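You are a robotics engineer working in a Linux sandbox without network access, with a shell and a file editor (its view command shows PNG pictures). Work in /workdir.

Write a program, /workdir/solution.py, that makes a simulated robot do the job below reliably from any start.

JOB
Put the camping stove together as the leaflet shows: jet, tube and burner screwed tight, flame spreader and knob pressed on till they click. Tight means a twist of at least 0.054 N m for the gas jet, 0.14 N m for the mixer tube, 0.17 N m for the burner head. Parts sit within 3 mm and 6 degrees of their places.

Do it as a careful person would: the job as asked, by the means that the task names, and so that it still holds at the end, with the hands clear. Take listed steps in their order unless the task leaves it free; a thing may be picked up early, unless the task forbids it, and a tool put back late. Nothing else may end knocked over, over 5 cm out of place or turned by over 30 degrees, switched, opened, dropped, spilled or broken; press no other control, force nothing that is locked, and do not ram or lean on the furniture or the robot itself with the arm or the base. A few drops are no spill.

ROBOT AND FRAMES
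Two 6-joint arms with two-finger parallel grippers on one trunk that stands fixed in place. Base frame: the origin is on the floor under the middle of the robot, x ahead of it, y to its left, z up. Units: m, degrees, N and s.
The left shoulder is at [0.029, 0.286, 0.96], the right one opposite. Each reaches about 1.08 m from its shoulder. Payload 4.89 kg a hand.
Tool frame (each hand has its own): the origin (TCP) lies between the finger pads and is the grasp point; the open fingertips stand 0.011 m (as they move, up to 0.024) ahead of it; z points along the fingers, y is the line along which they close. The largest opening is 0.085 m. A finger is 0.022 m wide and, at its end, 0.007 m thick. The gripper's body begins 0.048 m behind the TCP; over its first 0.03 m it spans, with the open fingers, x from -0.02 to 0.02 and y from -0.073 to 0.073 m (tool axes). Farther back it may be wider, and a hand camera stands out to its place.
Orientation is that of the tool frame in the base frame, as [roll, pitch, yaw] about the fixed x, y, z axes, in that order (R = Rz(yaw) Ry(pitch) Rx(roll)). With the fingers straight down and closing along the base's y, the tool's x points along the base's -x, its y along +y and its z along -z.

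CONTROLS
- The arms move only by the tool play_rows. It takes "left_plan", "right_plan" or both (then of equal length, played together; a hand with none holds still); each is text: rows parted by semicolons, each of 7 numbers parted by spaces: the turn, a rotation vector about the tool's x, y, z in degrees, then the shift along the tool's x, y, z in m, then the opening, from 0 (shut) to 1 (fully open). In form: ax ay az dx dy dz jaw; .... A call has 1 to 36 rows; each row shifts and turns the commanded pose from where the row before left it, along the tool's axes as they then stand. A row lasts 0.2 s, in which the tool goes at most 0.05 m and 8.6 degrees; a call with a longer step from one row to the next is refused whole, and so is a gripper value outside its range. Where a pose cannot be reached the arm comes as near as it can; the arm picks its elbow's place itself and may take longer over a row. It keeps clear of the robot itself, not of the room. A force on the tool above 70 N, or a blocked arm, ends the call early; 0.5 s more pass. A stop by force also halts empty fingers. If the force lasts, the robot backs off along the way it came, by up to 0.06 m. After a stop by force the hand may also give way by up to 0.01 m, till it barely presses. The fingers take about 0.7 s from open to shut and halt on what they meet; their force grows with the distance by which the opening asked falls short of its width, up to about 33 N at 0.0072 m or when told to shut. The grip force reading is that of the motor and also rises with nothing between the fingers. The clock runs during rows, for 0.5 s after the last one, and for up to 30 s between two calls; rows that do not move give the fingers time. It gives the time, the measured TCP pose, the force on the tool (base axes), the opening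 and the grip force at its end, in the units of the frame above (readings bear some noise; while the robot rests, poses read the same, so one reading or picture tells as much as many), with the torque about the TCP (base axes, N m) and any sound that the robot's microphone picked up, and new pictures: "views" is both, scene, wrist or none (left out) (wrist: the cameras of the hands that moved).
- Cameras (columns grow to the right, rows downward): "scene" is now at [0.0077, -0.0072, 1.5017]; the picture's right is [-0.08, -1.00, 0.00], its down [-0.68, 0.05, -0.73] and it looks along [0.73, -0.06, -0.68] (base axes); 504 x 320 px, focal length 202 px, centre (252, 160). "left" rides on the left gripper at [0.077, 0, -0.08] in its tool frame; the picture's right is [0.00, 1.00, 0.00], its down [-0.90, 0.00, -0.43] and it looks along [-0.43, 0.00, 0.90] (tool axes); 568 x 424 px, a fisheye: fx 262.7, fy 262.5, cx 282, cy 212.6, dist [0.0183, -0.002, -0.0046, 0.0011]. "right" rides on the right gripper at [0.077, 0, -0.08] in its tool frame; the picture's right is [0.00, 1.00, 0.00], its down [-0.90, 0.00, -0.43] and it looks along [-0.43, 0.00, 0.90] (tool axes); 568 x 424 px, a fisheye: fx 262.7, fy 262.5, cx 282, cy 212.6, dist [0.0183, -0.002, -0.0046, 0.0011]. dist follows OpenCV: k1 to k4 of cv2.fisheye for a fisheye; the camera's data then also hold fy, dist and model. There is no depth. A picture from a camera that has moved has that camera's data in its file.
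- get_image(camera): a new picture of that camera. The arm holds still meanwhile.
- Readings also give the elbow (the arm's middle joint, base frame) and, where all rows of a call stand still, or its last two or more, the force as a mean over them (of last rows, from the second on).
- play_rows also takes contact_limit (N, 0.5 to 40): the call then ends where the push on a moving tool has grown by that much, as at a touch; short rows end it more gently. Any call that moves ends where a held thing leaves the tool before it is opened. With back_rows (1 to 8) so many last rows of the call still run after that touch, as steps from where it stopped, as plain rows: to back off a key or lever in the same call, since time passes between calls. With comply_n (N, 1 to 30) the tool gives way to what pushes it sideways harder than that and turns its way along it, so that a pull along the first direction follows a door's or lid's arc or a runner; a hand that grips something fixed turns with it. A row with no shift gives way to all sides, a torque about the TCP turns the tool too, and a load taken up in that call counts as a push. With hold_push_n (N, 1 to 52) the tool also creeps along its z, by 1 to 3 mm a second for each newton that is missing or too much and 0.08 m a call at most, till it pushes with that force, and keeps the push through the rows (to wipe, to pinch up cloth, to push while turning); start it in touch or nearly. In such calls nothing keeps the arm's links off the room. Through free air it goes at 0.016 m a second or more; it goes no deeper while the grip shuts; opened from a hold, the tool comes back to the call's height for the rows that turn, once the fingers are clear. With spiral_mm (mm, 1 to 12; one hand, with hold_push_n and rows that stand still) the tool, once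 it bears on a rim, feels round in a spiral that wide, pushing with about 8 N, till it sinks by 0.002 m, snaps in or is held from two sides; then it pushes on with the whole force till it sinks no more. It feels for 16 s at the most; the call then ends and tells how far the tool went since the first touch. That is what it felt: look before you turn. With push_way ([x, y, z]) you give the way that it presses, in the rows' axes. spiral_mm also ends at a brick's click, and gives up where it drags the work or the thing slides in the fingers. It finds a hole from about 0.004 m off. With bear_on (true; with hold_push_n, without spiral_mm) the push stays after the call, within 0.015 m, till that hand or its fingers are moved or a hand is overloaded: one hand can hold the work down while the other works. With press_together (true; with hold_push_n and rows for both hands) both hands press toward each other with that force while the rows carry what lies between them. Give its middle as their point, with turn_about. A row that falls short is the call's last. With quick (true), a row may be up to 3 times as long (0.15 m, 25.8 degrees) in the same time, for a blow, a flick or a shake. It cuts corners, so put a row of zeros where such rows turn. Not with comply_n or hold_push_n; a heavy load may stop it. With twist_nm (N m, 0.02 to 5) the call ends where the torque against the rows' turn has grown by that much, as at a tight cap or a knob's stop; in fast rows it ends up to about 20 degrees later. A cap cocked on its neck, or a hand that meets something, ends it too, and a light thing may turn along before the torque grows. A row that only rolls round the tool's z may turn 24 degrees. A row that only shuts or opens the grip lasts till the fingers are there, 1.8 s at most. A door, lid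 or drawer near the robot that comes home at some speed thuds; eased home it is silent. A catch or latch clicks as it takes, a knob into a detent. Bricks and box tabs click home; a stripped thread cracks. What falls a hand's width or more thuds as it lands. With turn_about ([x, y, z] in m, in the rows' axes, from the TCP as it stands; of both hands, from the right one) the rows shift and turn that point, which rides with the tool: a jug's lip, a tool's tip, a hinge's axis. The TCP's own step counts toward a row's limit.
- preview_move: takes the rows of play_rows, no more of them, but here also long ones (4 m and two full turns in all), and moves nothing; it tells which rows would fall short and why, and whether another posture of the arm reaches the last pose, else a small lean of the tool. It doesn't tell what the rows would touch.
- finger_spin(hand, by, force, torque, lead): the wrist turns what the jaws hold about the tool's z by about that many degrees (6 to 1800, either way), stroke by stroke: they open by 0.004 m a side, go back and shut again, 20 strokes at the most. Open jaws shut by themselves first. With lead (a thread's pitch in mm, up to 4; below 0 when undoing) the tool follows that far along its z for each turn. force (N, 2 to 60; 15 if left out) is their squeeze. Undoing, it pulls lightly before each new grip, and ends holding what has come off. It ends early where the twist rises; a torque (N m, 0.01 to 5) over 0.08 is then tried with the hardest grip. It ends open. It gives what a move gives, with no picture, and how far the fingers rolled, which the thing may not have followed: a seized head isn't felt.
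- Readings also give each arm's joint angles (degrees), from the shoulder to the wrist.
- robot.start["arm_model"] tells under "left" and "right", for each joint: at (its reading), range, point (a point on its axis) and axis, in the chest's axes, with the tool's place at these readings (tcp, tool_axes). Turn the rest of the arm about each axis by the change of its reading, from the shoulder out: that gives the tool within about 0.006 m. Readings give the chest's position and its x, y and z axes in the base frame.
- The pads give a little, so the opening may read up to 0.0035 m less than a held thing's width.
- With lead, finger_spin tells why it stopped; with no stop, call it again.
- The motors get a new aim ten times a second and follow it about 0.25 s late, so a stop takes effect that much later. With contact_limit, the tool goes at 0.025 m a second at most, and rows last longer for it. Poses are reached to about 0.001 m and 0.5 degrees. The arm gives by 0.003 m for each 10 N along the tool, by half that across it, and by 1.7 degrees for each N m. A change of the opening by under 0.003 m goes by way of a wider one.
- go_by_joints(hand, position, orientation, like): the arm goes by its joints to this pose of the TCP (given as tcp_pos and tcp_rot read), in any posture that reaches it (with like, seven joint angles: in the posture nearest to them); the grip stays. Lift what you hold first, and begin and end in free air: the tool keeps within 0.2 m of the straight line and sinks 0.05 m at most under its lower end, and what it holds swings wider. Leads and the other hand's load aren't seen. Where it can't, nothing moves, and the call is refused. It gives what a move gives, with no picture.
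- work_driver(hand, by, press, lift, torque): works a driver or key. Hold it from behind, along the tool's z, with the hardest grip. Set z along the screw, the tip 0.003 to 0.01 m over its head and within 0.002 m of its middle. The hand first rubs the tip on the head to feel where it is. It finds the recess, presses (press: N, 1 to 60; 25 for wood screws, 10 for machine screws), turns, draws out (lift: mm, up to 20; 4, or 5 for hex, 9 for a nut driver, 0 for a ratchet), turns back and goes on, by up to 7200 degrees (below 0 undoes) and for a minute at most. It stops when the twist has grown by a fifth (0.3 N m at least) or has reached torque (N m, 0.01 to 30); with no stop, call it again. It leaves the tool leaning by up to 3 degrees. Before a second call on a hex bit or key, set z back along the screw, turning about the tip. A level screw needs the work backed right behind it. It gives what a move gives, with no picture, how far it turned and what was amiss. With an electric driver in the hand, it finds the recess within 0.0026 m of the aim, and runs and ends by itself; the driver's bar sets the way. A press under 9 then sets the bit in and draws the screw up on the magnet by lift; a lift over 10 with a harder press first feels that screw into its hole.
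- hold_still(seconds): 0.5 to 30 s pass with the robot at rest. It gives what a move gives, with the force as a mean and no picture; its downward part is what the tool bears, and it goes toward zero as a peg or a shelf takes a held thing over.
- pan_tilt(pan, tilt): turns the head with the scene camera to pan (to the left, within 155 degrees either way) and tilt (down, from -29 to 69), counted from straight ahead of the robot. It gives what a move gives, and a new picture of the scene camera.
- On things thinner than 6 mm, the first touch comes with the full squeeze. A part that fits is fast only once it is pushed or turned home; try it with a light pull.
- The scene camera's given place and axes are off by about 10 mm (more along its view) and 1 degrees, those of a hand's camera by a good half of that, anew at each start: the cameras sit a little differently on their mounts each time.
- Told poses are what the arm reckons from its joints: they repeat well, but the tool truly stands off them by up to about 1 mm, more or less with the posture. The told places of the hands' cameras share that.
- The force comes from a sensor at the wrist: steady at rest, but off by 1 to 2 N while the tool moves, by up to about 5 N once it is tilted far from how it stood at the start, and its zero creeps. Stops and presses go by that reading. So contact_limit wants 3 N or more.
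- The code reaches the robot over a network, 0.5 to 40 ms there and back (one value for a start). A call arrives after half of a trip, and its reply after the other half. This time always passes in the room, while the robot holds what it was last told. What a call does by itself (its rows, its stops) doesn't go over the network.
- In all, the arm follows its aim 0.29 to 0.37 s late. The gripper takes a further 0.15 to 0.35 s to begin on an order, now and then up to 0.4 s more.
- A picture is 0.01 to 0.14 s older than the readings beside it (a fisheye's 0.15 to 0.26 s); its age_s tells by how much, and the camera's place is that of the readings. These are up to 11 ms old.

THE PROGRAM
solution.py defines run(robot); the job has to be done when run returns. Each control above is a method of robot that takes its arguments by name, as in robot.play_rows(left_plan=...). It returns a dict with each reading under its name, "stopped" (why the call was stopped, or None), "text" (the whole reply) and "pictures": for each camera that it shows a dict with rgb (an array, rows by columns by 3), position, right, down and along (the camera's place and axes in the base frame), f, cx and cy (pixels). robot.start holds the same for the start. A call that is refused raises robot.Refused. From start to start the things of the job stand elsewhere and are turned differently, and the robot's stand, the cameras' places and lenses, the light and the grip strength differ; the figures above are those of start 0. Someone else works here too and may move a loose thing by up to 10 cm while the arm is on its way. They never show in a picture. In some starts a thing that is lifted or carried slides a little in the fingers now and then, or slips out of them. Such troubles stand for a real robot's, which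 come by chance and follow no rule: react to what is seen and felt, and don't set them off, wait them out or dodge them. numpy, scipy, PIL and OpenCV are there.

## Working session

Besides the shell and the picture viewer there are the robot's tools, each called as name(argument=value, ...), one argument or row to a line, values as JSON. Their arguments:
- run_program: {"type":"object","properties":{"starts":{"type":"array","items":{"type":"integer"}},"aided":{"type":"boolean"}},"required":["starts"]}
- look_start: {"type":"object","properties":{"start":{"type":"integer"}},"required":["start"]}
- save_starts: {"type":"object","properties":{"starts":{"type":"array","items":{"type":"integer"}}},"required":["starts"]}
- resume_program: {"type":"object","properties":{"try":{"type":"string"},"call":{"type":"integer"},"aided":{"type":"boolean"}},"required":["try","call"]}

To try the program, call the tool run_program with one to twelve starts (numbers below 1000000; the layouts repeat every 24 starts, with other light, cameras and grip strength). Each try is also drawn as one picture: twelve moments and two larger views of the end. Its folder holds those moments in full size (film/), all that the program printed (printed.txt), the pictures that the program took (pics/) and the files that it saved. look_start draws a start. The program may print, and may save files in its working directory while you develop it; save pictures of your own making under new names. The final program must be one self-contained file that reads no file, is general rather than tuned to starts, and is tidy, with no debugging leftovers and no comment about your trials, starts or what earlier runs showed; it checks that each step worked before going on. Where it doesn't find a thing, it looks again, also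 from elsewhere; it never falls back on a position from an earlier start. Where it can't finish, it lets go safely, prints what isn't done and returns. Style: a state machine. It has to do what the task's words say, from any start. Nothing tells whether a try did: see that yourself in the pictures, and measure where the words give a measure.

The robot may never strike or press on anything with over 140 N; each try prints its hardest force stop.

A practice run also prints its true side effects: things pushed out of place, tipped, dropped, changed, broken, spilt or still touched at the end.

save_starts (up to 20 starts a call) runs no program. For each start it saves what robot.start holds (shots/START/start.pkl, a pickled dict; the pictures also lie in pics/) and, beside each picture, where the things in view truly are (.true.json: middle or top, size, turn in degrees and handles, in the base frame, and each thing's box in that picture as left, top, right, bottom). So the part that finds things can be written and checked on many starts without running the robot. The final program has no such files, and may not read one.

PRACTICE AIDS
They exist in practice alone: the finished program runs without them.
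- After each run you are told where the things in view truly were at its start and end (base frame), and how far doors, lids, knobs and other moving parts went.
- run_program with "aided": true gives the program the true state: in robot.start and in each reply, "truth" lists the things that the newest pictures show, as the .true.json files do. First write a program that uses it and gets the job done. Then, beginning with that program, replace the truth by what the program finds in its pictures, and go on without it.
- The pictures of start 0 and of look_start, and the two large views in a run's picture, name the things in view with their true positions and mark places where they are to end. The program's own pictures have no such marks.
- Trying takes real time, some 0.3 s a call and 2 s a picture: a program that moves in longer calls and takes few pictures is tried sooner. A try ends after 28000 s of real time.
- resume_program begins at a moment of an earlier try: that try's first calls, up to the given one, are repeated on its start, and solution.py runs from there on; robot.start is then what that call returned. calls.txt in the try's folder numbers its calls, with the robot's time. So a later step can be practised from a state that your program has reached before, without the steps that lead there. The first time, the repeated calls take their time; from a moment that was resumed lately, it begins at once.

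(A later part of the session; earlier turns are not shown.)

```bash
cd /workdir/dev; cat view.py see.py
```

```text
# ---------------------------------------------------------------- pictures

CAMERA_PLACE = np.array([0.077, 0.0, -0.08])
CAMERA_AXES = np.array([[0, 1, 0], [-0.9026, 0, -0.4305], [-0.4305, 0, 0.9026]]).T
FIXED = 1e-5


def sample(image, uv):
    flat = uv.reshape(len(uv), -1, 2).astype(np.float32)
    values = cv2.remap(image, flat, None, cv2.INTER_LINEAR, borderMode=cv2.BORDER_CONSTANT)
    return values.reshape(uv.shape[:-1] + image.shape[2:])


def warmth(tone):
    return np.log(tone[..., 0] / tone[..., 2])


class Mount(Thing):
    """A camera's place in its tool frame, and the colour in which it sees the board."""

    def __init__(self):
        super().__init__(None, CAMERA_PLACE, CAMERA_AXES)
        self.grey = np.full(3, 120, np.float32)


class View:
    """A picture of a hand's camera."""

    def __init__(self, picture, tcp, width, mount):
        told = np.array([picture['right'], picture['down'], picture['along']]).T
        self.hand = pose(tcp, Rotation.from_matrix(told @ CAMERA_AXES.T).as_matrix())
        self.mount, self.width = mount, width
        self.focal = np.array([picture['f'], picture['fy']])
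        self.centre = np.array([picture['cx'], picture['cy']]) - 0.5
        self.bend = np.append(picture['dist'][::-1], 1)
        self.rgb = cv2.GaussianBlur(np.asarray(picture['rgb'], np.float32), (0, 0), 0.6)
        self.unmask()

    def unmask(self):
        """Marks as free all that the lens shows beside the gripper."""
        circle = cv2.circle(np.zeros(self.rgb.shape[:2], np.uint8), np.int32(self.centre), int(1.05 * self.focal[0]), 1, -1)
        self.frame = self.free = np.pad(circle[3:-3], ((3, 3), (0, 0)))
        for shape in gripper_pieces(round(self.width / MM)):
            self.mask(self.hand.carry(Thing(shape)))

    def mask(self, thing):
        outline = cv2.convexHull(np.int32(self.project(thing.skin(4 * MM))))
        self.free = cv2.polylines(cv2.fillConvexPoly(self.free.copy(), outline, 0), [outline], True, 0, 5)

    @property
    def eye(self):
        return self.hand.world(self.mount.p)

    def project(self, points):
        q = (points - self.eye) @ (self.hand.R @ self.mount.R)
        off = np.hypot(q[..., 0], q[..., 1]) + 1e-12
        angle = np.minimum(np.arctan2(off, q[..., 2]), 1.5)
        return self.centre + self.focal * q[..., :2] * (angle * np.polyval(self.bend, angle ** 2) / off)[..., None]

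    def tone(self, uv):
        """Colours relative to the grey of the board."""
        return (sample(self.rgb, uv) + 3) / self.mount.grey

    def shows(self, points, held=False):
        return sample(self.frame if held else self.free, self.project(points)) > 0

    def find_edges(self, points, tangents, reach, wood=False):
        """For model edges: how far across them (pixels) the picture has one, how clearly, and pixels per metre."""
        uv = self.project(points)
        slope = np.stack([self.project(points + 1e-5 * e) - uv for e in np.eye(3)], axis=-1) / 1e-5
        run = unit(np.einsum('nij,nj->ni', slope, tangents))
        across = run[:, ::-1] * (1, -1)
        steps = np.arange(-reach - 1, reach + 1.01, 0.5)
        strip = uv[:, None, None] + steps[:, None, None] * across[:, None, None] + np.array([[-1], [0], [1]]) * run[:, None, None]
        line = self.tone(strip).mean(axis=2)
        if wood:
            rise = np.maximum(warmth(line[:, :-2]) - warmth(line[:, 2:]), 0)
        else:
            rise = np.linalg.norm(line[:, 2:] - line[:, :-2], axis=-1) / (line[:, 1:-1].mean(axis=-1) + 0.3)
        before, here, after = rise[:, :-2], rise[:, 1:-1], rise[:, 2:]
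        clear = here ** 2 / (here ** 2 + 0.06 ** 2) * (here >= before) * (here > after)
        best = np.argmax(np.sqrt(here) * clear * np.exp(-(steps[2:-2] / reach) ** 2), axis=1)
        before, here, after, clear = (a[np.arange(len(uv)), best] for a in (before, here, after, clear))
        offset = steps[2:-2][best] + 0.25 * np.clip((after - before) / (2 * here - before - after + 1e-9), -1, 1)
        return offset, clear, np.einsum('ni,nij->nj', across, slope)


def adjust(leeway, sights, reaches):
    """Moves things and camera mounts till the model's edges lie on those of the pictures; gives the share that do.

    `leeway` tells for each thing or mount that may move how far it may be off (3 shifts, 3 turns).
    `sights` are (view, thing, held) triples: a held thing's place is in the tool frame.
    """
    slots = {thing: slice(6 * k, 6 * k + 6) for k, thing in enumerate(leeway)}
    stiffness = np.concatenate([1 / np.square(v) for v in leeway.values()])
    moved, models = np.zeros(len(stiffness)), []
    for view, thing, held in sights:
        eye = thing.local(view.mount.p if held else view.eye)
        models.append(thing.shape.edges(eye, 1.5 * np.linalg.norm(eye) / view.focal[0]))
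    for reach in reaches:
        blocks = []
        for (view, thing, held), (points, tangents) in zip(sights, models):
            frame = view.hand if held else Thing(None)
            arms, points = points @ thing.R.T, frame.world(thing.world(points))
            offset, clear, slope = view.find_edges(points, tangents @ (frame.R @ thing.R).T, reach, thing.shape is MAT)
            rows = np.zeros((len(points), len(moved)))
            if thing in slots:
                rows[:, slots[thing]] = np.hstack([slope @ frame.R, np.cross(arms, slope @ frame.R)])
            if view.mount in slots:
                rows[:, slots[view.mount]] = -np.hstack([slope @ view.hand.R, np.cross(points - view.eye, slope) @ view.hand.R])
            shown = view.shows(points, held)
            blocks.append((rows[shown], offset[shown], clear[shown]))
        rows, offset, clear = map(np.concatenate, zip(*blocks))
        step = np.zeros(len(moved))
        for _ in range(4):
            weight = clear / (1 + ((offset - rows @ step) / (0.15 * reach + 0.25)) ** 2) ** 2
            step = np.linalg.solve(rows.T * weight @ rows + np.diag(stiffness), rows.T @ (weight * offset) - stiffness * moved)
        moved += step
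        for thing, slot in slots.items():
            after = thing.moved(step[slot][:3], np.degrees(step[slot][3:]))
            thing.p, thing.R = after.p, after.R
    return weight.sum() / (len(weight) + 20)


def fitted(thing, views, leeway, reaches, held=False):
    """A thing moved to where the views show it, and the share of its edges that they bear out."""
    thing = thing.moved()
    return thing, adjust({thing: leeway}, [(view, thing, held) for view in views], reaches)


BENCH_HEIGHT = 0.75
BENCH_X, BENCH_Y = (0.48, 1.2), (-0.6, 0.6)


def bench_grid(cell, z):
    x, y = np.meshgrid(np.arange(*BENCH_X, cell), np.arange(*BENCH_Y, cell), indexing='ij')
    return np.stack([x, y, np.full_like(x, z)], axis=-1)


def view_weights(views, grid):
    """Each view's share in the points of a grid; the nearest views count most."""
    weights = np.float32([view.shows(grid) / np.linalg.norm(grid - view.eye, axis=-1) ** 2 for view in views])
    return weights / (weights.sum(axis=0) + 1e-6)


def warmth_from_above(views, grid):
    return sum(weight * warmth(view.tone(view.project(grid))) for weight, view in zip(view_weights(views, grid), views))


def best_match(image, grid, pattern):
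    """Where on the bench a pattern, given as a function of x and y, fits a top view best."""
    window = np.moveaxis(np.mgrid[-64:65, -64:65], 0, -1) * (grid[1, 0, 0] - grid[0, 0, 0])
    best = -np.inf, None, None
    for yaw in np.arange(-40, 41, 1.5):
        kernel = pattern(*np.moveaxis(window @ spin(yaw)[:2, :2], -1, 0))
        kernel = (kernel > 0) / np.sum(kernel > 0) - (kernel < 0) / np.sum(kernel < 0)
        score = cv2.filter2D(image, -1, np.float32(kernel))
        if score.max() > best[0]:
            best = score.max(), grid[np.unravel_index(score.argmax(), score.shape)], spin(yaw)
    return best


def find_board(views):
    """The kit's board: a grey rectangle with wood all round it."""
    def pattern(x, y):
        outside = np.maximum(np.abs(x) - MAT_CORNERS[2, 0] * MM, np.abs(y) - MAT_CORNERS[2, 1] * MM)
        return outside * (np.abs(outside) < 0.03)

    grid = bench_grid(0.005, BENCH_HEIGHT)
    score, p, R = best_match(warmth_from_above(views, grid), grid, pattern)
    return Thing(MAT, p, R) if score > 0.15 else None


def find_leaflet(views, board):
    """The foot of the leaflet: white paper behind a strip of wood."""
    grid = bench_grid(0.004, board.p[2] - BOARD_THICKNESS)
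    paper = ramp(warmth_from_above(views, grid), 0.5, 0.3) * (board.local(grid)[..., 0] > 0.13)
    _, p, R = best_match(paper, grid, lambda x, y: np.where((x > 0) & (np.abs(y) < 0.21), 1, -1) * (np.abs(x) < 0.014) * (np.abs(y) < 0.24))
    return Thing(LEAFLET, p, R)


def calibrate(views, board):
    """Finds where one camera truly sits on its hand; gives the board and the base as that hand sees them."""
    mount, fingers = views[0].mount, Thing(OPEN_FINGERS, np.zeros(3), np.eye(3))
    mat = Thing(MAT, board.p, board.R)
    spots = mat.world(lifted(np.mgrid[-0.11:0.11:0.02, -0.23:0.23:0.02].reshape(2, -1).T, 0))
    mount.grey = mount.grey * np.median(np.vstack([view.tone(view.project(spots))[view.shows(spots)] for view in views]), axis=0)
    level = [0.002, 0.002, 0.005, 0.002, 0.002, 0.003]
    sights = [(view, mat, False) for view in views] + [(view, fingers, True) for view in views]
    adjust({mount: [0.005] * 6, mat: level}, sights, (4, 3, 2))
    pegs, base = Thing(PEGS, mat.p, mat.R), Thing(BASE, mat.world(np.array([0.005, 0, 0])), mat.R)
    sights += [(view, thing, False) for view in views for thing in (pegs, base)]
    adjust({mount: [0.005] * 6, mat: level, pegs: level, base: level}, sights, (3, 2, 2))
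    return mat, base


def likeness(material, view, tone, grid, board):
    """How much a view's colours at a grid of points look like a material and unlike what lies behind, from 0 to 1."""
    red, blue = np.log(tone[..., 0] / tone[..., 1]), np.log(tone[..., 2] / tone[..., 1])
    light = np.log(tone.mean(axis=-1))
    if material == 'brass':
        return ramp(-blue - 0.5 * red, 0.35, 0.6) * ramp(red, 0.8, 0.6)
    if material == 'red':
        return ramp(red + 0.3 * blue, 0.3, 0.7)
    if material == 'blue':
        return ramp(blue - red, 0.3, 0.8)
    if material == 'black':
        return ramp(light, -0.55, -1.0) * ramp(np.abs(red - blue), 0.7, 0.4)
    plain = ramp(red - blue, 0.52, 0.3) * ramp(red - blue, -0.15, -0.05)
    rays = grid - view.eye
    behind = view.eye + rays * (board.p[2] - view.eye[2]) / np.minimum(rays[..., 2:], -MM)
    on_mat = np.all(np.abs(board.local(behind)[..., :2]) < MAT_CORNERS[2, :2] * MM + 2 * MM, axis=-1)
    if material == 'white':
        return plain * np.where(on_mat, ramp(red - blue, 0.03, 0.1), 1) * ramp(light, -0.35, 0.1)
    blur = 2 * MM / np.linalg.norm(grid[1, 0] - grid[0, 0])
    busy = cv2.GaussianBlur(np.abs(light - cv2.GaussianBlur(light, (0, 0), blur)), (0, 0), blur)
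    return plain * np.where(on_mat, np.maximum(ramp(red - blue, 0.03, 0.1), ramp(busy, 0.02, 0.05)), 1) * ramp(light, -1.2, -0.8)


class Window:
    """A square of cells that faces an eye. Its features: edge direction (two channels) and likeness."""

    def __init__(self, eye, centre, cell, size):
        self.eye, self.centre, self.cell, self.size = eye, centre, cell, size
        self.axes, self.distance = axes_along(unit(centre - eye)), np.linalg.norm(centre - eye)

    def cells(self, points):
        q = (points - self.eye) @ self.axes
        return q[..., :2] / q[..., 2:] * self.distance / self.cell + self.size / 2

    def read(self, view, material, board):
        steps = (np.arange(2 * self.size) + 0.5 - self.size) * self.cell / 2
        grid = self.centre + steps[:, None, None] * self.axes[:, 0] + steps[:, None] * self.axes[:, 1]
        tone = view.tone(view.project(grid))
        du, dv = np.gradient(np.log(tone + 0.25), self.cell / 2 * view.focal[0] / self.distance, axis=(0, 1))
        cosine, sine = np.sum(dv ** 2 - du ** 2, axis=-1), -2 * np.sum(du * dv, axis=-1)
        scale = np.sum(du ** 2 + dv ** 2, axis=-1) ** 0.5
        scale = 1 / (scale * (scale + 0.15) + 1e-6)
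        features = np.dstack([cosine * scale, sine * scale, likeness(material, view, tone, grid, board)])
        return cv2.resize(np.float32(features * view.shows(grid)[..., None]), (self.size,) * 2, interpolation=cv2.INTER_AREA)

    def draw(self, thing):
        """What `read` should give for a thing, weighted so that their product is a score."""
        def splat(points, weights=None):
            return np.histogram2d(*self.cells(points).T, 2 * self.size, [(0, self.size)] * 2, weights=weights)[0]

        points, tangents = thing.shape.edges(thing.local(self.eye), self.cell / 2)
        run = self.cells(thing.world(points + tangents * self.cell / 2)) - self.cells(thing.world(points))
        twice = (run @ (1, 1j)) ** 2 / (np.linalg.norm(run, axis=1) + 1e-9)
        edges = cv2.GaussianBlur(np.dstack([splat(thing.world(points), part) for part in (twice.real, twice.imag)]), (0, 0), 1.3)
        inside = cv2.morphologyEx(np.float32(splat(thing.skin(round(self.cell / 2, 4))) > 0), cv2.MORPH_CLOSE, np.ones((3, 3)))
        around = cv2.dilate(inside, disc(6)) - inside
        colour = inside - around * inside.sum() / around.sum()
        features = np.dstack([edges / np.linalg.norm(edges), 0.6 * colour / np.linalg.norm(colour)])
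        return cv2.resize(np.float32(features), (self.size,) * 2, interpolation=cv2.INTER_AREA) / 8


CELLS_TO_RIM, PATTERN_SIZE = 11, 28
DIRECTIONS = np.array([spin(turn) @ spin(tilt, 'y') @ UP for tilt in range(0, 181, 9)
                       for turn in np.linspace(0, 360, int(40 * np.sin(np.radians(tilt))) + 1, endpoint=False)])


@cache
def patterns(part):
    """How a part looks with its axis along each of the DIRECTIONS, in a window's axes."""
    window = Window(-0.2 * UP, np.zeros(3), part.span / CELLS_TO_RIM, PATTERN_SIZE)
    drawn, result = {}, []
    for axis in DIRECTIONS:
        tilt, turn = round(np.degrees(np.arccos(axis[2]))), bearing(axis)
        if tilt not in drawn:
            drawn[tilt] = window.draw(part.posed(np.zeros(3), window.axes @ spin(tilt, 'y') @ UP))
        turned = cv2.warpAffine(drawn[tilt], cv2.getRotationMatrix2D((PATTERN_SIZE / 2 - 0.5,) * 2, turn, 1), (PATTERN_SIZE,) * 2)
        result.append((turned @ spin(2 * turn).T).ravel())
    return np.float32(result)


def best_views(views, point, count):
    """The nearest views that show the space round a point."""
    cloud = point + 0.015 * DIRECTIONS[::20]
    return sorted((view for view in views if view.shows(cloud).mean() > 0.6),
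                  key=lambda view: np.linalg.norm(view.eye - point) / view.shows(cloud).mean())[:count]


def search(part, views, spot, radius, board):
    """Likely poses of a part that rests near a spot, the best first."""
    cell = part.span / CELLS_TO_RIM
    table, drop = board.p[2] - BOARD_THICKNESS, part.drop(DIRECTIONS)
    sideways, heights = np.arange(-radius, radius, cell), np.arange(drop.min() - MM, drop.max() + 0.015, max(cell, 0.0015))
    middles = np.stack(np.meshgrid(spot[0] + sideways, spot[1] + sideways, table + heights), axis=-1).reshape(-1, 3)
    total = np.zeros((len(DIRECTIONS), len(middles)), np.float32)
    for view in views:
        shifts = 2 * int((radius + 0.008) / cell) + 1
        window = Window(view.eye, middles.mean(axis=0), cell, PATTERN_SIZE + shifts - 1)
        patches = np.lib.stride_tricks.sliding_window_view(window.read(view, part.material, board), (PATTERN_SIZE, PATTERN_SIZE, 3))
        scores = patterns(part)[np.argmax(DIRECTIONS @ window.axes @ DIRECTIONS.T, axis=1)] @ patches.reshape(shifts ** 2, -1).T
        total += scores[:, np.clip(np.int32(np.round(window.cells(middles) - PATTERN_SIZE / 2)), 0, shifts - 1) @ (shifts, 1)]
    total *= np.abs(middles[:, 2] - drop[:, None] - table - 0.0065) < 0.0085
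    best, found = total.max(axis=1), []
    while len(found) < 4:
        k = best.argmax()
        found.append((best[k] / len(views), part.posed(middles[total[k].argmax()], DIRECTIONS[k])))
        best[DIRECTIONS @ DIRECTIONS[k] > 0.85] = -1
    return found


def score(thing, views, board):
    """How well the pictures bear out a thing's place."""
    windows = [Window(view.eye, thing.middle, thing.shape.span / CELLS_TO_RIM / 1.5, 42) for view in views]
    return np.mean([np.sum(w.read(view, thing.shape.material, board) * w.draw(thing)) / 1.5 for w, view in zip(windows, views)])


def clashes(thing, other):
    """Whether a part can't be there, because another thing is."""
    if other.shape.material == thing.shape.material and thing.shape is not JET:
        if np.linalg.norm(thing.middle - other.middle) < max(thing.shape.radius, other.shape.radius):
            return True
    return other.shape.holds(other.local(thing.skin(2 * MM))).mean() > 0.12


class TopView:
    """The table round the board as some views show it."""

    CELL = 0.002

    def __init__(self, views, board):
        self.views, self.board = views, board
        self.grid = board.p + np.moveaxis(np.mgrid[-0.28:0.24:self.CELL, -0.48:0.48:self.CELL, 0.002:0.003:1], 0, -1)[:, :, 0]
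        tones = [view.tone(view.project(self.grid)) for view in views]
        self.layers = list(zip(views, tones, view_weights(views, self.grid)))
        wood = np.uint8(sum(weight * warmth(tone) for _, tone, weight in self.layers) > 0.45)
        wood[np.all(np.abs(board.local(self.grid)[..., :2]) < MAT_CORNERS[2, :2] * MM + 0.006, axis=-1)] = 1
        pieces = cv2.connectedComponents(cv2.morphologyEx(wood, cv2.MORPH_OPEN, np.ones((7, 7))))[1]
        outline = cv2.convexHull(cv2.findNonZero(np.uint8(pieces == pieces[tuple(self.cells(board.p))])))
        self.table = cv2.fillConvexPoly(np.zeros_like(wood), outline, 1) * (sum(weight > 0 for _, _, weight in self.layers) > 1)

    def cells(self, points):
        return np.clip(np.int32((points[..., :2] - self.grid[0, 0, :2]) / self.CELL + 0.5), 0, np.subtract(self.grid.shape[:2], 1))

    def candidates(self, part, others):
        """Spots where the colours suggest a part."""
        like = sum(weight * likeness(part.material, view, tone, self.grid, self.board) for view, tone, weight in self.layers)
        taken = np.zeros_like(self.table)
        for other in others:
            taken[tuple(self.cells(other.skin(4 * MM if other.shape is LEAFLET else 2 * MM)).T)] = 1
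        free = self.table * (1 - cv2.dilate(cv2.morphologyEx(taken, cv2.MORPH_CLOSE, np.ones((7, 7))), np.ones((3, 3))))
        inner, outer = (cv2.GaussianBlur(like * free, (0, 0), size * part.radius / self.CELL) for size in (0.7, 1.6))
        peaks, spots = (inner - outer) * free, []
        while len(spots) < 6 and peaks.max() > 0.03:
            spots.append(self.grid[np.unravel_index(peaks.argmax(), peaks.shape)])
            peaks[np.linalg.norm(self.grid - spots[-1], axis=-1) < 0.012 + part.radius] = 0
        return spots


def ground(board, points):
    """The height of the board or the table under points."""
    on_board = np.all(np.abs(board.local(points)[..., :2]) < BOARD_HALF, axis=-1)
    return board.p[2] - BOARD_THICKNESS * ~on_board


def refine(thing, views, board):
    """Fits a guess to the pictures, freely and standing level; gives the better fit and its score."""
    part = thing.shape
    level = part.posed(thing.middle, np.sign(thing.axis[2]) * UP)
    adjust({thing: [0.003] * 3 + [0.15] * 3}, [(view, thing, False) for view in views], (3, 2, 2))
    fits = [(score(thing, views, board), thing)]
    if abs(thing.axis[2]) > 0.8:
        level.p[2] += ground(board, level.middle) + part.height / 2 - level.middle[2]
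        adjust({level: [0.003, 0.003, 0.0007, 1e-5, 1e-5, 1e-5]}, [(view, level, False) for view in views], (4, 3, 2, 2))
        fits.append((score(level, views, board) + (0.025 if level.axis[2] > 0 else 0.005), level))
    return max(fits, key=lambda fit: fit[0])


def guesses(part, spots, views, board, others):
    """Fitted places for a part near these spots, with their scores."""
    spots = [(spot, 0.012) for spot in spots] + [(other.middle, 0.02) for other in others if part is JET and other.shape in (DISH, GUARD)]
    rough = []
    for spot, radius in spots:
        seen = best_views(views, spot, 6)
        if len(seen) > 1:
            found = [(value, thing, seen) for value, thing in search(part, seen, spot, radius, board)]
            rough += [guess for guess in found if guess[0] > 0.75 * found[0][0] and not any(clashes(guess[1], other) for other in others)]
    least = 0.6 * max([0.2] + [value for value, _, _ in rough])
    return [refine(thing, seen, board) for value, thing, seen in rough if value > least]
```

```bash
cd /workdir/dev; cat motion.py plan.py
```

```text
# ---------------------------------------------------------------- arms

class Arm:
    """One arm: what it can reach, its moves in the base frame, and its camera."""

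    UPPER_AND_FOREARM, WRIST_LINK, WRIST_TO_TCP, WRIST_OFFSET = 0.8168, 0.1002, 0.2419, 0.134
    MOST_ROLL = 166

    def __init__(self, robot, name):
        self.robot, self.name, self.mount = robot, name, Mount()
        self.sign = 1 if name == 'left' else -1
        self.shoulder = np.add(robot.start['chest position'], robot.start['arm_model'][name]['point'][0])
        self.home = self.posed(np.array([0.52, 0.45 * self.sign, 1.0]), -UP, 0)
        self.reply, self.heard = robot.start, ''
        self.opening, self.aim = FULL_OPENING, self.pose()

    def read(self, what):
        return np.array(self.reply[f'{self.name}_{what}'])

    def pose(self):
        return pose(self.read('tcp_pos'), Rotation.from_euler('xyz', self.read('tcp_rot'), degrees=True).as_matrix())

    def wrist(self, p, z):
        """The wrist's middle, the heading of the plane in which the arm folds, and the way of the link between."""
        middle = p - self.WRIST_TO_TCP * z
        out = middle - self.shoulder
        plane = bearing(out) + self.sign * np.degrees(np.arcsin(np.minimum(self.WRIST_OFFSET / np.hypot(out[..., 0], out[..., 1]), 1)))
        return middle, plane, unit(np.cross(z, heading(plane + 90)))

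    def slack(self, at):
        """How much farther the arm could stretch at a pose."""
        middle, plane, link = self.wrist(at.p, at.axis)
        out = middle - self.WRIST_LINK * link - self.shoulder
        return self.UPPER_AND_FOREARM - np.hypot(dot(out, heading(plane)), out[..., 2])

    def roll(self, at):
        link = self.wrist(at.p, at.axis)[2]
        return np.degrees(np.arctan2(dot(at.R[..., 1], link), -dot(at.R[..., 0], link)))

    def posed(self, p, z, roll):
        """The pose with the TCP at p, the fingers along z and the wrist at this roll."""
        link, angle = self.wrist(p, z)[2], np.radians(roll)[..., None]
        x = -np.cos(angle) * link - np.sin(angle) * np.cross(z, link)
        z = np.broadcast_to(z, x.shape)
        return pose(np.broadcast_to(p, x.shape), np.stack([x, np.cross(z, x), z], axis=-1))

    def between(self, start, end, share):
        return self.posed(start.p + (end.p - start.p) * share, unit(start.axis + (end.axis - start.axis) * share),
                          self.roll(start) + (self.roll(end) - self.roll(start)) * share)

    def line(self, start, end, step):
        """Poses from start to end that are no more than a row apart."""
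        turn = abs(self.roll(end) - self.roll(start)) + angle_between(start.axis, end.axis)
        count = max(int(np.linalg.norm(end.p - start.p) / step + turn / 12), 1)
        while True:
            poses = [self.between(start, end, k / count) for k in range(count + 1)]
            if all(np.linalg.norm(turn_of(a.R.T @ b.R)) < 8.3 and np.linalg.norm(b.p - a.p) < 1.2 * step for a, b in zip(poses, poses[1:])):
                return poses[1:]
            count += 1

    def follow(self, poses, rest=1, **options):
        """Steps through closely spaced poses; returns why it was stopped, or None."""
        rows = []
        for at in [*poses, *[None] * rest]:
            step = self.aim.see(at or self.aim)
            rows.append(' '.join(f'{v:.6f}' for v in (*turn_of(step.R), *step.p, np.clip(self.opening / FULL_OPENING, 0, 1))))
            self.aim = at or self.aim
        for first in range(0, len(rows), 36):
            self.reply = self.robot.play_rows(**{self.name + '_plan': ';'.join(rows[first:first + 36])}, **options)
            self.heard += ''.join(line for line in self.reply['text'].split('\n') if 'heard' in line)
            stopped = self.reply['stopped'] or ('out of reach' if 'out of reach' in self.reply['text'] else None)
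            if stopped:
                self.aim = self.pose()
                if 'as was asked' not in stopped and 'amount asked' not in stopped:
                    raise Trouble(f'{self.name} arm: {stopped}')
                return stopped
        if np.linalg.norm(self.pose().p - self.aim.p) > 0.0015:
            self.aim = self.pose()
        return None

    def move(self, goal, step=0.035, **options):
        return self.follow(self.line(self.aim, goal, step), **options)

    def rolls(self, degrees, step=20):
        count = int(abs(degrees) / step) + 1
        return [self.aim.moved(turn=self.aim.axis * degrees * (k + 1) / count) for k in range(count)]

    def feel(self, goal, force=5):
        """Creeps to a pose; tells whether it touched something on the way."""
        return bool(self.move(goal, step=0.003, rest=0, contact_limit=force))

    def grip(self, opening):
        self.opening = opening
        self.follow([])
        return float(self.read('width'))

    def look(self):
        self.reply = self.robot.get_image(camera=self.name)
        return View(self.reply['pictures'][self.name], self.read('tcp_pos'), float(self.read('width')), self.mount)

    def look_round(self, rolls):
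        views = []
        for roll in rolls:
            self.follow(self.rolls(roll - self.roll(self.aim)), rest=3)
            views.append(self.look())
        return views


# ---------------------------------------------------------------- planning

HOVER = 0.035
STEEPEST = 66


@cache
def hand_points(*openings):
    """Points on the fingers' ends and on the rest of the hand, over these openings (mm)."""
    tips, rest = [], [WRIST.skin(9 * MM)]
    for opening in openings:
        pieces = gripper_pieces(opening)
        fingers = np.vstack([piece.skin(2.5 * MM) for piece in pieces[:2]])
        near_end = fingers[:, 2] > finger_reach(opening * MM) - 0.014
        tips += [fingers[near_end], fingers[~near_end][::3]]
    rest += [piece.skin(9 * MM) for piece in gripper_pieces(max(openings))[2:]]
    return np.vstack(tips), np.vstack(rest)


class Terrain:
    """The heights of all that stands on the table, widened by various margins."""

    CORNER, SIZE = np.array([0.4, -0.7]), np.array([1000, 1400])

    def __init__(self, board, things):
        self.board = board
        heights = np.full(self.SIZE, board.p[2] - BOARD_THICKNESS, np.float32)
        outline = board.world(lifted(np.array(box(-1, 1, -1, 1)) * BOARD_HALF, 0))
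        cv2.fillConvexPoly(heights, np.column_stack(self.cells(outline)[::-1]), board.p[2])
        for thing in things:
            points = thing.skin(3 * MM if thing.shape is LEAFLET else MM)
            np.maximum.at(heights, self.cells(points), points[:, 2])
        self.close = cv2.dilate(heights, disc(2))
        self.ample = cv2.dilate(self.close, disc(6))
        self.wide = np.kron(cv2.dilate(self.ample[::10, ::10], disc(6)), np.ones((10, 10), np.float32))

    def cells(self, points):
        cells = np.clip(np.int32((points[..., :2] - self.CORNER) / MM + 0.5), 0, self.SIZE - 1)
        return cells[..., 0], cells[..., 1]

    def over(self, heights, at, points):
        """How high the lowest of some points of the tool is over the heights, for one pose or many."""
        points = points @ np.swapaxes(at.R, -1, -2) + at.p[..., None, :]
        return np.min(points[..., 2] - heights[self.cells(points)], axis=-1)

    def over_wrist(self, arm, at):
        middle, plane, link = arm.wrist(at.p, at.axis)
        knee = middle - arm.WRIST_LINK * link
        joints = np.array([middle, knee, knee + arm.sign * arm.WRIST_OFFSET * heading(plane + 90)])
        return np.min(joints[..., 2] - self.wide[self.cells(joints)], axis=0) - 0.07

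    def headroom(self, arm, at, opening, load=None):
        """How far the arm's end, with its load, could sink before it comes near anything."""
        points = [*hand_points(round(opening / MM)), *([load.skin(4 * MM)] if load else [])]
        return np.minimum(self.over(self.ample, at, np.vstack(points)), self.over_wrist(arm, at))


@dataclass
class Grasp:
    """The tool's pose in a part's frame, and the room that the open fingers leave on each side."""

    cost: float
    at: Thing
    room: float

    @property
    def lean(self):
        return angle_between(self.at.axis, -UP)


@cache
def grasps(part):
    """Ways to take a part between the pads, the best first."""
    tip, (low, high) = finger_reach(part.width), part.band
    line = np.arange(0.25 * MM, part.height, 0.5 * MM)
    skin = part.skin(2 * MM)
    wider = skin[np.abs(skin[:, 1]) > part.width / 2 + 0.6 * MM]
    found = []
    for lean in (*range(-170, -20, 10), *range(-20, 21, 4), *range(30, 181, 10)):
        R = spin(lean, 'y') @ np.diag([-1, 1, -1])
        for aside in np.array([0, -3, 3, -6, 6]) * MM:
            for depth in (high - low) / 2 + np.arange(-6, 6.1, 1.5) * MM:
                at = pose((low + high) / 2 * UP - R @ (aside, 0, tip - depth), R)
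                on_line, on_wider = at.local(line[:, None] * UP), at.local(wider)
                touched = line[(np.abs(on_line[:, 0]) < 0.009) & (on_line[:, 2] < tip - 0.0015 * abs(R[2, 0]))]
                held = np.sum((touched > low) & (touched < high)) * 0.5 * MM
                if held < 0.0035 or np.any((np.abs(on_wider[:, 0]) < 0.012) & (on_wider[:, 2] < tip + MM)):
                    continue
                cost = 3 * (1 - held / (high - low)) + abs(aside) / 0.008 + abs(depth - (high - low) / 2) / 0.015 + min(abs(lean), 60) / 40
                found += [Grasp(cost, at, 0.006), Grasp(cost + 0.8, at, 0.003)]
    return sorted(found, key=lambda grasp: grasp.cost)


def approach(at):
    """The way up between the pads."""
    return unit(UP - at.R[..., 1] * at.R[..., 2:, 1])


def poses_round(thing, grasp, arms, terrain):
    """The tool's poses for a grasp, all round a thing, and what each costs each arm (infinite where it can't be)."""
    turns = thing.R @ spin(np.arange(0, 360, 10 if thing.shape.round else 180))
    at = pose(thing.p + turns @ grasp.at.p, turns @ grasp.at.R)
    above = pose(at.p + HOVER * approach(at), at.R)
    tilt, costs = angle_between(at.axis, -UP), {}
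    if tilt.min() > STEEPEST:
        return at, {arm: np.full(len(tilt), np.inf) for arm in arms}
    for arm, other in zip(arms, arms[::-1]):
        slack, roll = np.minimum(arm.slack(at) - 0.004, arm.slack(above)), np.abs(arm.roll(at))
        apart = np.minimum(*(np.linalg.norm((p - other.home.p)[:, :2], axis=1) for p in (at.p, arm.wrist(at.p, at.axis)[0])))
        fits = (tilt < STEEPEST) & (slack > 0.005) & (roll < arm.MOST_ROLL) & (apart > 0.3) & (terrain.over_wrist(arm, at) > 0)
        cost = tilt / 60 + (tilt / 50) ** 4 + np.abs(at.R[:, 2, 1]) * 2 + roll / 1000 + 0.3 * ramp(slack, 0.03, 0.005)
        costs[arm] = np.where(fits, cost, np.inf)
    open_to = np.isfinite(np.minimum(*costs.values()))
    if open_to.any():
        tips, rest = hand_points(round(thing.shape.width / MM), round((thing.shape.width + 2 * grasp.room) / MM))
        way = pose(at.p[open_to] + np.multiply.outer([0, 0.4 * HOVER], approach(at)[open_to]), at.R[open_to])
        free = (terrain.over(terrain.close, way, tips) > 0.0012) & (terrain.over(terrain.ample, way, rest) > 0.004)
        crowded = 0.5 * (terrain.over(terrain.ample, way, tips)[0] < 0)
        for cost in costs.values():
            cost[open_to] += np.where(free.all(axis=0), crowded, np.inf)
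    return at, costs


@dataclass
class Move:
    """A way to take a thing from where it is to a goal."""

    cost: float
    arm: Arm
    grasp: Grasp
    thing: Thing
    pick: Thing
    goal: Thing
    put: Thing


def plan_move(thing, goals, arms, terrain, favourite=None):
    """The best move of a thing to one of the goals, or None."""
    best = None
    for grasp in grasps(thing.shape):
        if best and grasp.cost >= best.cost:
            break
        if not any(abs(angle_between(goal.axis, UP) - grasp.lean) < STEEPEST for goal in goals):
            continue
        picks, pick_costs = poses_round(thing, grasp, arms, terrain)
        least = grasp.cost + min(cost.min() for cost in pick_costs.values())
        for goal in goals if least < (best.cost if best else np.inf) else ():
            puts, put_costs = poses_round(goal, grasp, arms, terrain)
            for arm in arms:
                i, j = pick_costs[arm].argmin(), put_costs[arm].argmin()
                cost = grasp.cost + pick_costs[arm][i] + put_costs[arm][j] + 0.3 * (arm is not favourite)
                if cost < (best.cost if best else np.inf):
                    best = Move(cost, arm, grasp, thing, pose(picks.p[i], picks.R[i]), goal, pose(puts.p[j], puts.R[j]))
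    return best


def free_spots(part, terrain, near, arms):
    """Places on the board with room for a part and the fingers; those close by and easy for both arms come first."""
    board = terrain.board
    spots = board.world(lifted(np.mgrid[-0.1:0.101:0.02, -0.22:0.221:0.02].reshape(2, -1).T, 0))
    rings = np.vstack([(part.span + 0.012) * share * heading(np.arange(0, 360, 15)) for share in (0.25, 0.5, 0.75, 1)])
    flat = np.all(np.abs(terrain.ample[terrain.cells(spots[:, None] + rings)] - board.p[2]) < MM, axis=1)
    spots = spots[flat]
    reach = np.min([arm.slack(arm.posed(spots + 0.06 * UP, -UP, 0)) for arm in arms], axis=0)
    cost = 4 * np.maximum(0.02 - reach, 0) + np.linalg.norm(spots - near, axis=1) + 2 * (terrain.wide[terrain.cells(spots)] - board.p[2])
    chosen = []
    for spot in spots[np.argsort(cost)]:
        if all(np.linalg.norm(spot - other) > 0.07 for other in chosen):
            chosen.append(spot)
    return chosen[:4]


def resting(part, spot, tilt=0, way=0):
    axis = spin(way) @ spin(tilt, 'y') @ UP
    return part.posed(spot + part.drop(axis) * UP, axis)


def plan_set_down(thing, goal, arms, terrain, favourite=None):
    """A move that stands a round part on the board, or else lays it there, so that it can go on to its goal."""
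    part = thing.shape
    spots = free_spots(part, terrain, thing.p, arms)
    for spot in spots:
        if goal is None or plan_move(resting(part, spot), [goal], arms, terrain):
            move = plan_move(thing, [resting(part, spot)], arms, terrain, favourite)
            if move:
                return move
    for spot in spots:
        ways = [resting(part, spot, part.lying, way) for way in range(0, 360, 45)]
        move = plan_move(thing, [way for way in ways if plan_move(way, [resting(part, spot)], arms, terrain)], arms, terrain, favourite)
        if move:
            return move
    return None


def plan_strokes(thing, arms, terrain):
    """The arm, its pose at the start of a stroke and the stroke's length, for screwing in a standing part."""
    best = np.inf, None
    for grasp in grasps(thing.shape):
        if grasp.cost >= best[0]:
            break
        if grasp.lean > 25:
            continue
        at, costs = poses_round(thing, grasp, arms, terrain)
        for arm, cost in costs.items():
            rolls = arm.roll(at)
            for first in np.flatnonzero(np.isfinite(cost)):
                ahead = (first - np.arange(34)) % 36
                count = np.argmin(np.append(np.isfinite(cost[ahead]) & (rolls[ahead] >= rolls[first]), False))
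                stroke = min((count - 1) // 6 * 60, 300)
                total = grasp.cost + cost[ahead[:count]].mean() + 120 / stroke if stroke else np.inf
                if total < best[0]:
                    best = total, (arm, grasp, pose(at.p[first], at.R[first]), stroke)
    return best[1]


def viewpoint(arm, point, terrain):
    """A pose from which the open hand can roll round with its camera on a point, or None."""
    best = np.inf, None
    for lean in range(0, 50, 6):
        z = spin(bearing(point - arm.shoulder)) @ spin(-lean, 'y') @ -UP
        for back in np.arange(0.07, 0.22, 0.015):
            at = arm.posed(point - back * z, z, np.arange(-120, 121, 20))
            if arm.slack(at).min() > 0.012 and terrain.headroom(arm, at, FULL_OPENING).min() > 0.012:
                best = min(best, (back + 0.0015 * lean, arm.posed(point - back * z, z, 0)), key=lambda pair: pair[0])
                break
    return best[1]


def route(arm, goal, terrain, opening, load=None, step=0.035):
    """Poses that lead to a goal, passing low over what is in the way and leaning the tool where the arm is too short."""
    line = [arm.aim, *arm.line(arm.aim, goal, 0.012)]
    p, z, rolls = np.array([at.p for at in line]), np.array([at.axis for at in line]), np.array([arm.roll(at) for at in line])
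    gone = np.cumsum([0, *(np.linalg.norm(np.diff(p[:, :2], axis=0), axis=1) + np.abs(np.diff(rolls)) * 0.001)])
    for _ in range(4):
        lack = np.maximum(0.014 - terrain.headroom(arm, arm.posed(p, z, rolls), opening, load), 0)
        slope = 0.7 * np.maximum(np.abs(gone - gone[:, None]) - 0.025, 0)
        p[:, 2] = np.maximum(p[:, 2], np.max(np.where(lack > 0, p[:, 2] + lack, 0) - slope, axis=1))
        for _ in range(3):
            short = np.maximum(0.004 - arm.slack(arm.posed(p, z, rolls)), 0)
            z = unit(z + (short / arm.WRIST_TO_TCP)[:, None] * heading(bearing(p - arm.shoulder)))
    corners = [arm.posed(*corner) for corner in zip(p, z, rolls)]
    poses = arm.line(arm.aim, corners[0], 0.02)
    for corner, after in zip(corners[1:], [*corners[2:], None]):
        if not after or np.linalg.norm(after.p - poses[-1].p) > step or np.linalg.norm(turn_of(poses[-1].R.T @ after.R)) > 8.3:
            poses += arm.line(poses[-1], corner, step)
    return poses + poses[-1:] + arm.line(poses[-1], goal, 0.02)
```

```bash
cd /workdir/dev; cat lib.py debug.py t1.py t9.py t10.py l.sh; cat ../tab.py
```

```text
import pickle,glob,sys,time
for _f in 'head shapes kit view see motion'.split()+[f for f in ('plan','job') if glob.glob(f'/workdir/dev/{f}.py')]:
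    exec(compile(open(f'/workdir/dev/{_f}.py').read(),_f+'.py','exec'))
import cam
from cam import mosaic
np.set_printoptions(precision=2,suppress=True,linewidth=220)
def load(s,cal=None,only=None):
    d=cam.data(s); mounts={h:Mount() for h in('left','right')}
    if cal:
        for h,(p,R) in pickle.load(open(f'/workdir/dev/ref/{cal}{s}.pkl','rb'))['mounts'].items(): mounts[h].p,mounts[h].R=p,R; mounts[h].grey=pickle.load(open(f'/workdir/dev/ref/a{s}.pkl','rb'))['grey'][h]
    V=[]
    for c in d['shots']:
        if only and c['tag'] not in only: continue
        v=View(c,c['tcp'][0],round(c['width'],3),mounts[c['hand']]); v.tag=c['tag']; v.truth={t['name']:t for t in c['truth']}; v.name=c['hand']; V.append(v)
    return V,mounts,d['truth']
def overlay(v,things,centre,size,px=300,held=False,draw=True):
    centre=v.hand.world(centre) if held else np.array(centre)
    d=unit(centre-v.eye); ex=unit(np.cross(d,v.hand.R[:,0]*-1)); ey=np.cross(d,ex); D=np.linalg.norm(centre-v.eye)
    g=(np.arange(px)+.5)/px*size-size/2
    P=centre+g[None,:,None]*ex+g[:,None,None]*ey
    m=(cv2.remap(v.rgb,v.project(P).astype(np.float32),None,cv2.INTER_CUBIC)/v.mount.grey.mean())[:,:,::-1]
    m=np.ascontiguousarray(np.clip(np.maximum(m,0)**.75*140,0,255).astype(np.uint8))
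    for t in things if draw else []:
        W=t.world(t.shape.edges(t.local(v.mount.p if held else v.eye),size/px*5)[0])
        if held: W=v.hand.world(W)
        q=W-v.eye; q=q*(D/(q@d))[:,None]
        for x,y in np.c_[q@ex,q@ey]/size*px+px/2: cv2.circle(m,(int(x),int(y)),0,(255,0,255),-1); m[int(y):int(y)+2,int(x):int(x)+1]=(255,0,255) if 0<x<px and 0<y<px else m[int(y):int(y)+2,int(x):int(x)+1]
    return m
class Dims:
    """accumulates edge residuals per model element"""
    def __init__(s): s.g={}
    def add(s,v,t,held=False,reach=2):
        eye=t.local(v.mount.p if held else v.eye); gap=1.5*np.linalg.norm(eye)/262; L=[]
        if isinstance(t.shape,Wire):
            P,Tn=t.shape.points,t.shape.tangents; cut=np.where((np.linalg.norm(np.diff(P,axis=0),axis=1)>1.3*np.median(np.linalg.norm(np.diff(P,axis=0),axis=1)))|(np.abs(np.diff(Tn,axis=0)).sum(1)>.01))[0]+1
            for p,tn in zip(np.split(P,cut),np.split(Tn,cut)):
                B=np.array([e for e in np.eye(3) if abs(e@tn[0])<.8][:2]); L.append((('line',tuple((p.mean(0)*1000).round(1)),'d'+''.join('xyz'[np.argmax(b)] for b in B)),p,tn,np.broadcast_to(B,(len(p),2,3))))
        else:
            for k,so in enumerate(t.shape.solids):
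                for p,tn in so.edges((eye/MM-so.at)@so.turn,gap/MM):
                    if isinstance(so,Spun):
                        rad=unit(p*[1,1,0]); B=np.stack([rad,0*rad+UP],1); r=np.hypot(p[:,0],p[:,1])
                        if np.ptp(p[:,2])<1e-6 and np.ptp(r)<1e-6 and len(p)>=8: key=(k,'circ',round(r[0],2),round(p[0,2],2))
                        else: key=(k,'sil',round(r.mean(),2),round(p[:,2].mean(),2))
                    else:
                        n1=unit(np.cross(tn[0],UP)) if abs(tn[0,2])<.5 else np.array([1.,0,0]); n2=UP if abs(tn[0,2])<.5 else np.array([0,1.,0])
                        n1=n1*np.sign(n1[np.argmax(np.abs(n1))]); B=np.broadcast_to([n1,n2],(len(p),2,3)); key=(k,'line',tuple(p.mean(0).round(1).tolist()),'d'+'xyz'[np.argmax(np.abs(n1))]+'xyz'[np.argmax(n2)])
                    L.append((key,(p@so.turn.T+so.at)*MM,tn@so.turn.T,B@so.turn.T))
        keys=[l[0] for l in L]; ids=np.concatenate([[i]*len(l[1]) for i,l in enumerate(L)]); P,Tn,B=[np.concatenate([l[j] for l in L]) for j in(1,2,3)]
        if not isinstance(t.shape,Wire):
            ok=~t.shape.hides(P,eye)&(np.abs(np.sum(unit(eye-P)*Tn,1))<.95); P,Tn,B,ids=P[ok],Tn[ok],B[ok],ids[ok]
        R=v.hand.R@t.R if held else t.R; W=v.hand.world(t.world(P)) if held else t.world(P)
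        off,cl,sl=v.find_edges(W,Tn@R.T,reach,v.frame if held else v.free,t.shape is MAT); seen=sample(v.frame if held else v.free,v.project(W))>.99
        J=np.einsum('nkj,nj->nk',B,sl@R)*MM
        for i in np.unique(ids[seen]): m=(ids==i)&seen; s.g.setdefault(keys[i],[]).append(np.c_[J[m],off[m],cl[m]])
    def show(s,least=100,merge=lambda k:k):
        G={}
        for k,a in s.g.items(): G.setdefault(merge(k),[]).extend(a)
        for k in sorted(G,key=str):
            a=np.vstack(G[k]); x=np.zeros(2)
            if len(a)<least: continue
            for _ in range(15):
                w=a[:,3]/(1+((a[:,2]-a[:,:2]@x)/.6)**2)**2; H=a[:,:2].T*w@a[:,:2]; x=np.linalg.solve(H+np.eye(2)*w.sum()*.004,a[:,:2].T@(w*a[:,2]))
            print(str(k).replace('np.float64',''),'n',len(a),'d',x,'q',round(w.mean(),2))
def cal(s,name): return pickle.load(open(f'/workdir/dev/ref/{name}{s}.pkl','rb'))

import pickle
LOG=open('log.txt','w')
def log(*a):
    print(*a,file=LOG,flush=True)
KNOWN=('time_s','left_','right_','chest','head pan','left joints','right joints','stopped')
TRUTH={}
def note(r):
    for t in r.get('truth') or []: TRUTH[t['name']]=t
class Spy:
    def __init__(s,robot):
        s.r=robot; s.start=robot.start; s.Refused=robot.Refused; s.n=0; note(robot.start)
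    def __getattr__(s,name):
        def f(**kw):
            r=getattr(s.r,name)(**kw); s.n+=1; note(r)
            h='left' if 'left_plan' in kw or kw.get('hand')=='left' else 'right' if 'right_plan' in kw or kw.get('hand')=='right' else None
            if h and name!='preview_move':
                o=' '.join(f'{k[:7]}={v}' for k,v in kw.items() if not k.endswith('plan'))
                ex=' | '.join(l for l in r['text'].split('\n') if not l.startswith(KNOWN))
                j=lambda k:','.join(str(v) for v in r[h+'_'+k])
                log(f"#{s.n} {h[0].upper()} {r['time_s']} {o} p={j('tcp_pos')} r={j('tcp_rot')} F={j('wrist_force')} Tz={r[h+'_wrist_torque'][2]} w={r[h+'_width']} g={r[h+'_grasp_force']}",(r['stopped'] or '').replace('the force on the tool changed by as much as was asked','TOUCH').split(';')[0][:110],ex[:200])
            return r
        return f
from lib import *
LOOSE=[.012]*3+[.012]*3; E=[]
for s in map(int,sys.argv[1:]):
    t0=time.time(); V,mounts,T=load(s,only=['survey']); S=[v for v in V if v.tag=='survey']
    c=np.array(T['stove base']['centre'])+[0.001,0,0]; c[2]=.751; ref=cal(s,'b')
    mat=find_board(S); t1=time.time()
    lee={m:LOOSE for m in mounts.values()}; lee[mat]=[.03,.03,.0001,1e-5,1e-5,.1]
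    w=adjust(lee,[(v,mat,False) for v in S],[30,20,12,8,5,3])
    out={}; line=''
    for h,m in mounts.items():
        W=[v for v in S if v.name==h]
        for v in W: v.mask_hand()
        b,base=calibrate(W,mat); out[h]=(b.p,b.R)
        e=np.r_[(b.p-c)*1000,(base.p-c)*1000-[5,0,0],(m.p-ref['mounts'][h][0])*1000,Rotation.from_matrix(m.R@ref['mounts'][h][1].T).as_rotvec(degrees=True)]; E.append(e); line+=str(e.round(1))
    print(s,line,flush=True)
    pickle.dump(dict(mounts={h:(m.p,m.R) for h,m in mounts.items()},board=out,grey={h:m.grey for h,m in mounts.items()}),open(f'ref/a{s}.pkl','wb'))
print('mean',np.mean(E,0),'std',np.std(E,0))
from lib import *
for s in map(int,sys.argv[1:]):
    V,mounts,T=load(s,'a'); b=Thing(MAT,*cal(s,'a')['board']['left']); S=[v for v in V if v.tag=='survey']; t0=time.time()
    L=find_leaflet(S,b); t=T['stove leaflet']; f=np.array(t['centre'])-.0965*heading(t['yaw']+90); line=f'{s}'+' L!!'*int(np.abs(L.p-f)[0]>.006)
    others=[L,Thing(PEGS,b.p,b.R),Thing(HOLDERS,b.p,b.R),Thing(BASE,b.p+[.005,0,0],b.R)]+[Thing(SUPPORT,b.world(a*MM),b.R) for a in HOLDER_PLACES]
    top=TopView(S,b)
    for part in (COLLAR,KNOB,GUARD,WICK,DISH,BURNER,SPREADER,TUBE,JET):
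        t=[v.truth[part.name] for v in S if part.name in v.truth][0]; c=np.array(t['centre'])
        sc,th=find_part(part,top.candidates(part,others),S,b,others)
        if th is None: line+=f' {part.name[-4:]} NONE'; continue
        others.append(th); tilt=np.degrees(np.arccos(abs(th.axis[2]) if part in(WICK,COLLAR) else th.axis[2])); e=np.linalg.norm(th.middle-c)*1000
        line+=f" {part.name[-4:]} {sc:.2f}"+(f" !!e{e:.1f} t{tilt:.0f}/{t['tilt']}" if e>3.5 or abs(tilt-t['tilt'])>35 else '')
    print(line,round(time.time()-t0),flush=True)
from lib import *
ims=[]
for s in map(int,sys.argv[2:]):
    V,mounts,T=load(s,'a'); B=cal(s,'a')['board']; line=f'{s}'; t0=time.time(); c0=np.array(T['stove base']['centre'])+[0.001,0,0]; c0[2]=.751
    for part in PARTS:
        if sys.argv[1]!='all' and part.name[-3:] not in sys.argv[1]: continue
        W=[v for v in V if v.tag==part.name]
        if not W: continue
        b=Thing(MAT,*B[W[0].name]); t=W[-1].truth.get(part.name)
        if t is None or W[0].truth.get(part.name,t)['centre']!=t['centre']: continue
        c=np.array(t['centre'])+b.p-c0
        G=sorted(guesses(part,[c+[.002,-.002,0]],W,b,[]),key=lambda g:-g[0])
        if not G: line+=f' {part.name[-4:]} NONE'; continue
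        sc,th=G[0]; sym=part in(WICK,COLLAR); tilt=np.degrees(np.arccos(np.clip(abs(th.axis[2]) if sym else th.axis[2],-1,1))); e=np.linalg.norm(th.middle-c)*1000
        alt=[x for x,o in G if (abs(o.axis@th.axis) if sym else o.axis@th.axis)<.8]; gap=sc-alt[0] if alt else 1
        line+=f" {sc:.2f}"[0::1].replace('0.','.')+(f" [{part.name[-4:]} e{e:.1f} t{tilt:.0f}/{t['tilt']} gap {gap:.2f}]" if e>1.8 or abs(tilt-t['tilt'])>4 or gap<.025 else '')
    print(line,round(time.time()-t0),flush=True)
d=$(ls -d runs/* | tail -1)
grep -v '^play_rows \[.*stop= $' $d/log.txt | sed 's/play_rows //; s/stop= *$//; s/, /,/g; s/left t=/L /; s/right t=/R /; s/ (left hand)//; s/ (right hand)//; s/the force on the tool changed.*/TOUCH/'
import json,sys,os
from collections import defaultdict
D=defaultdict(list)
for s in list(range(26))+[48,49]:
    if not os.path.exists(f'shots/{s}'): continue
    seen={}
    for c in ['scene','right','left']:
        d=json.load(open(f'shots/{s}/pics/000_{c}.true.json'))
        for t in d['things']:
            seen[(t['name'],tuple(t['centre']))]=t
    for k,t in seen.items():
        D[t['name']].append((s,t))
for n,l in D.items():
    print(n, set(tuple(t['size']) for s,t in l))
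    print('  '+' | '.join(f"{s}: {t['centre'][0]:.3f} {t['centre'][1]:.3f} {t['centre'][2]:.3f} y{t['yaw']:.0f} t{t['tilt']}" for s,t in l))
```

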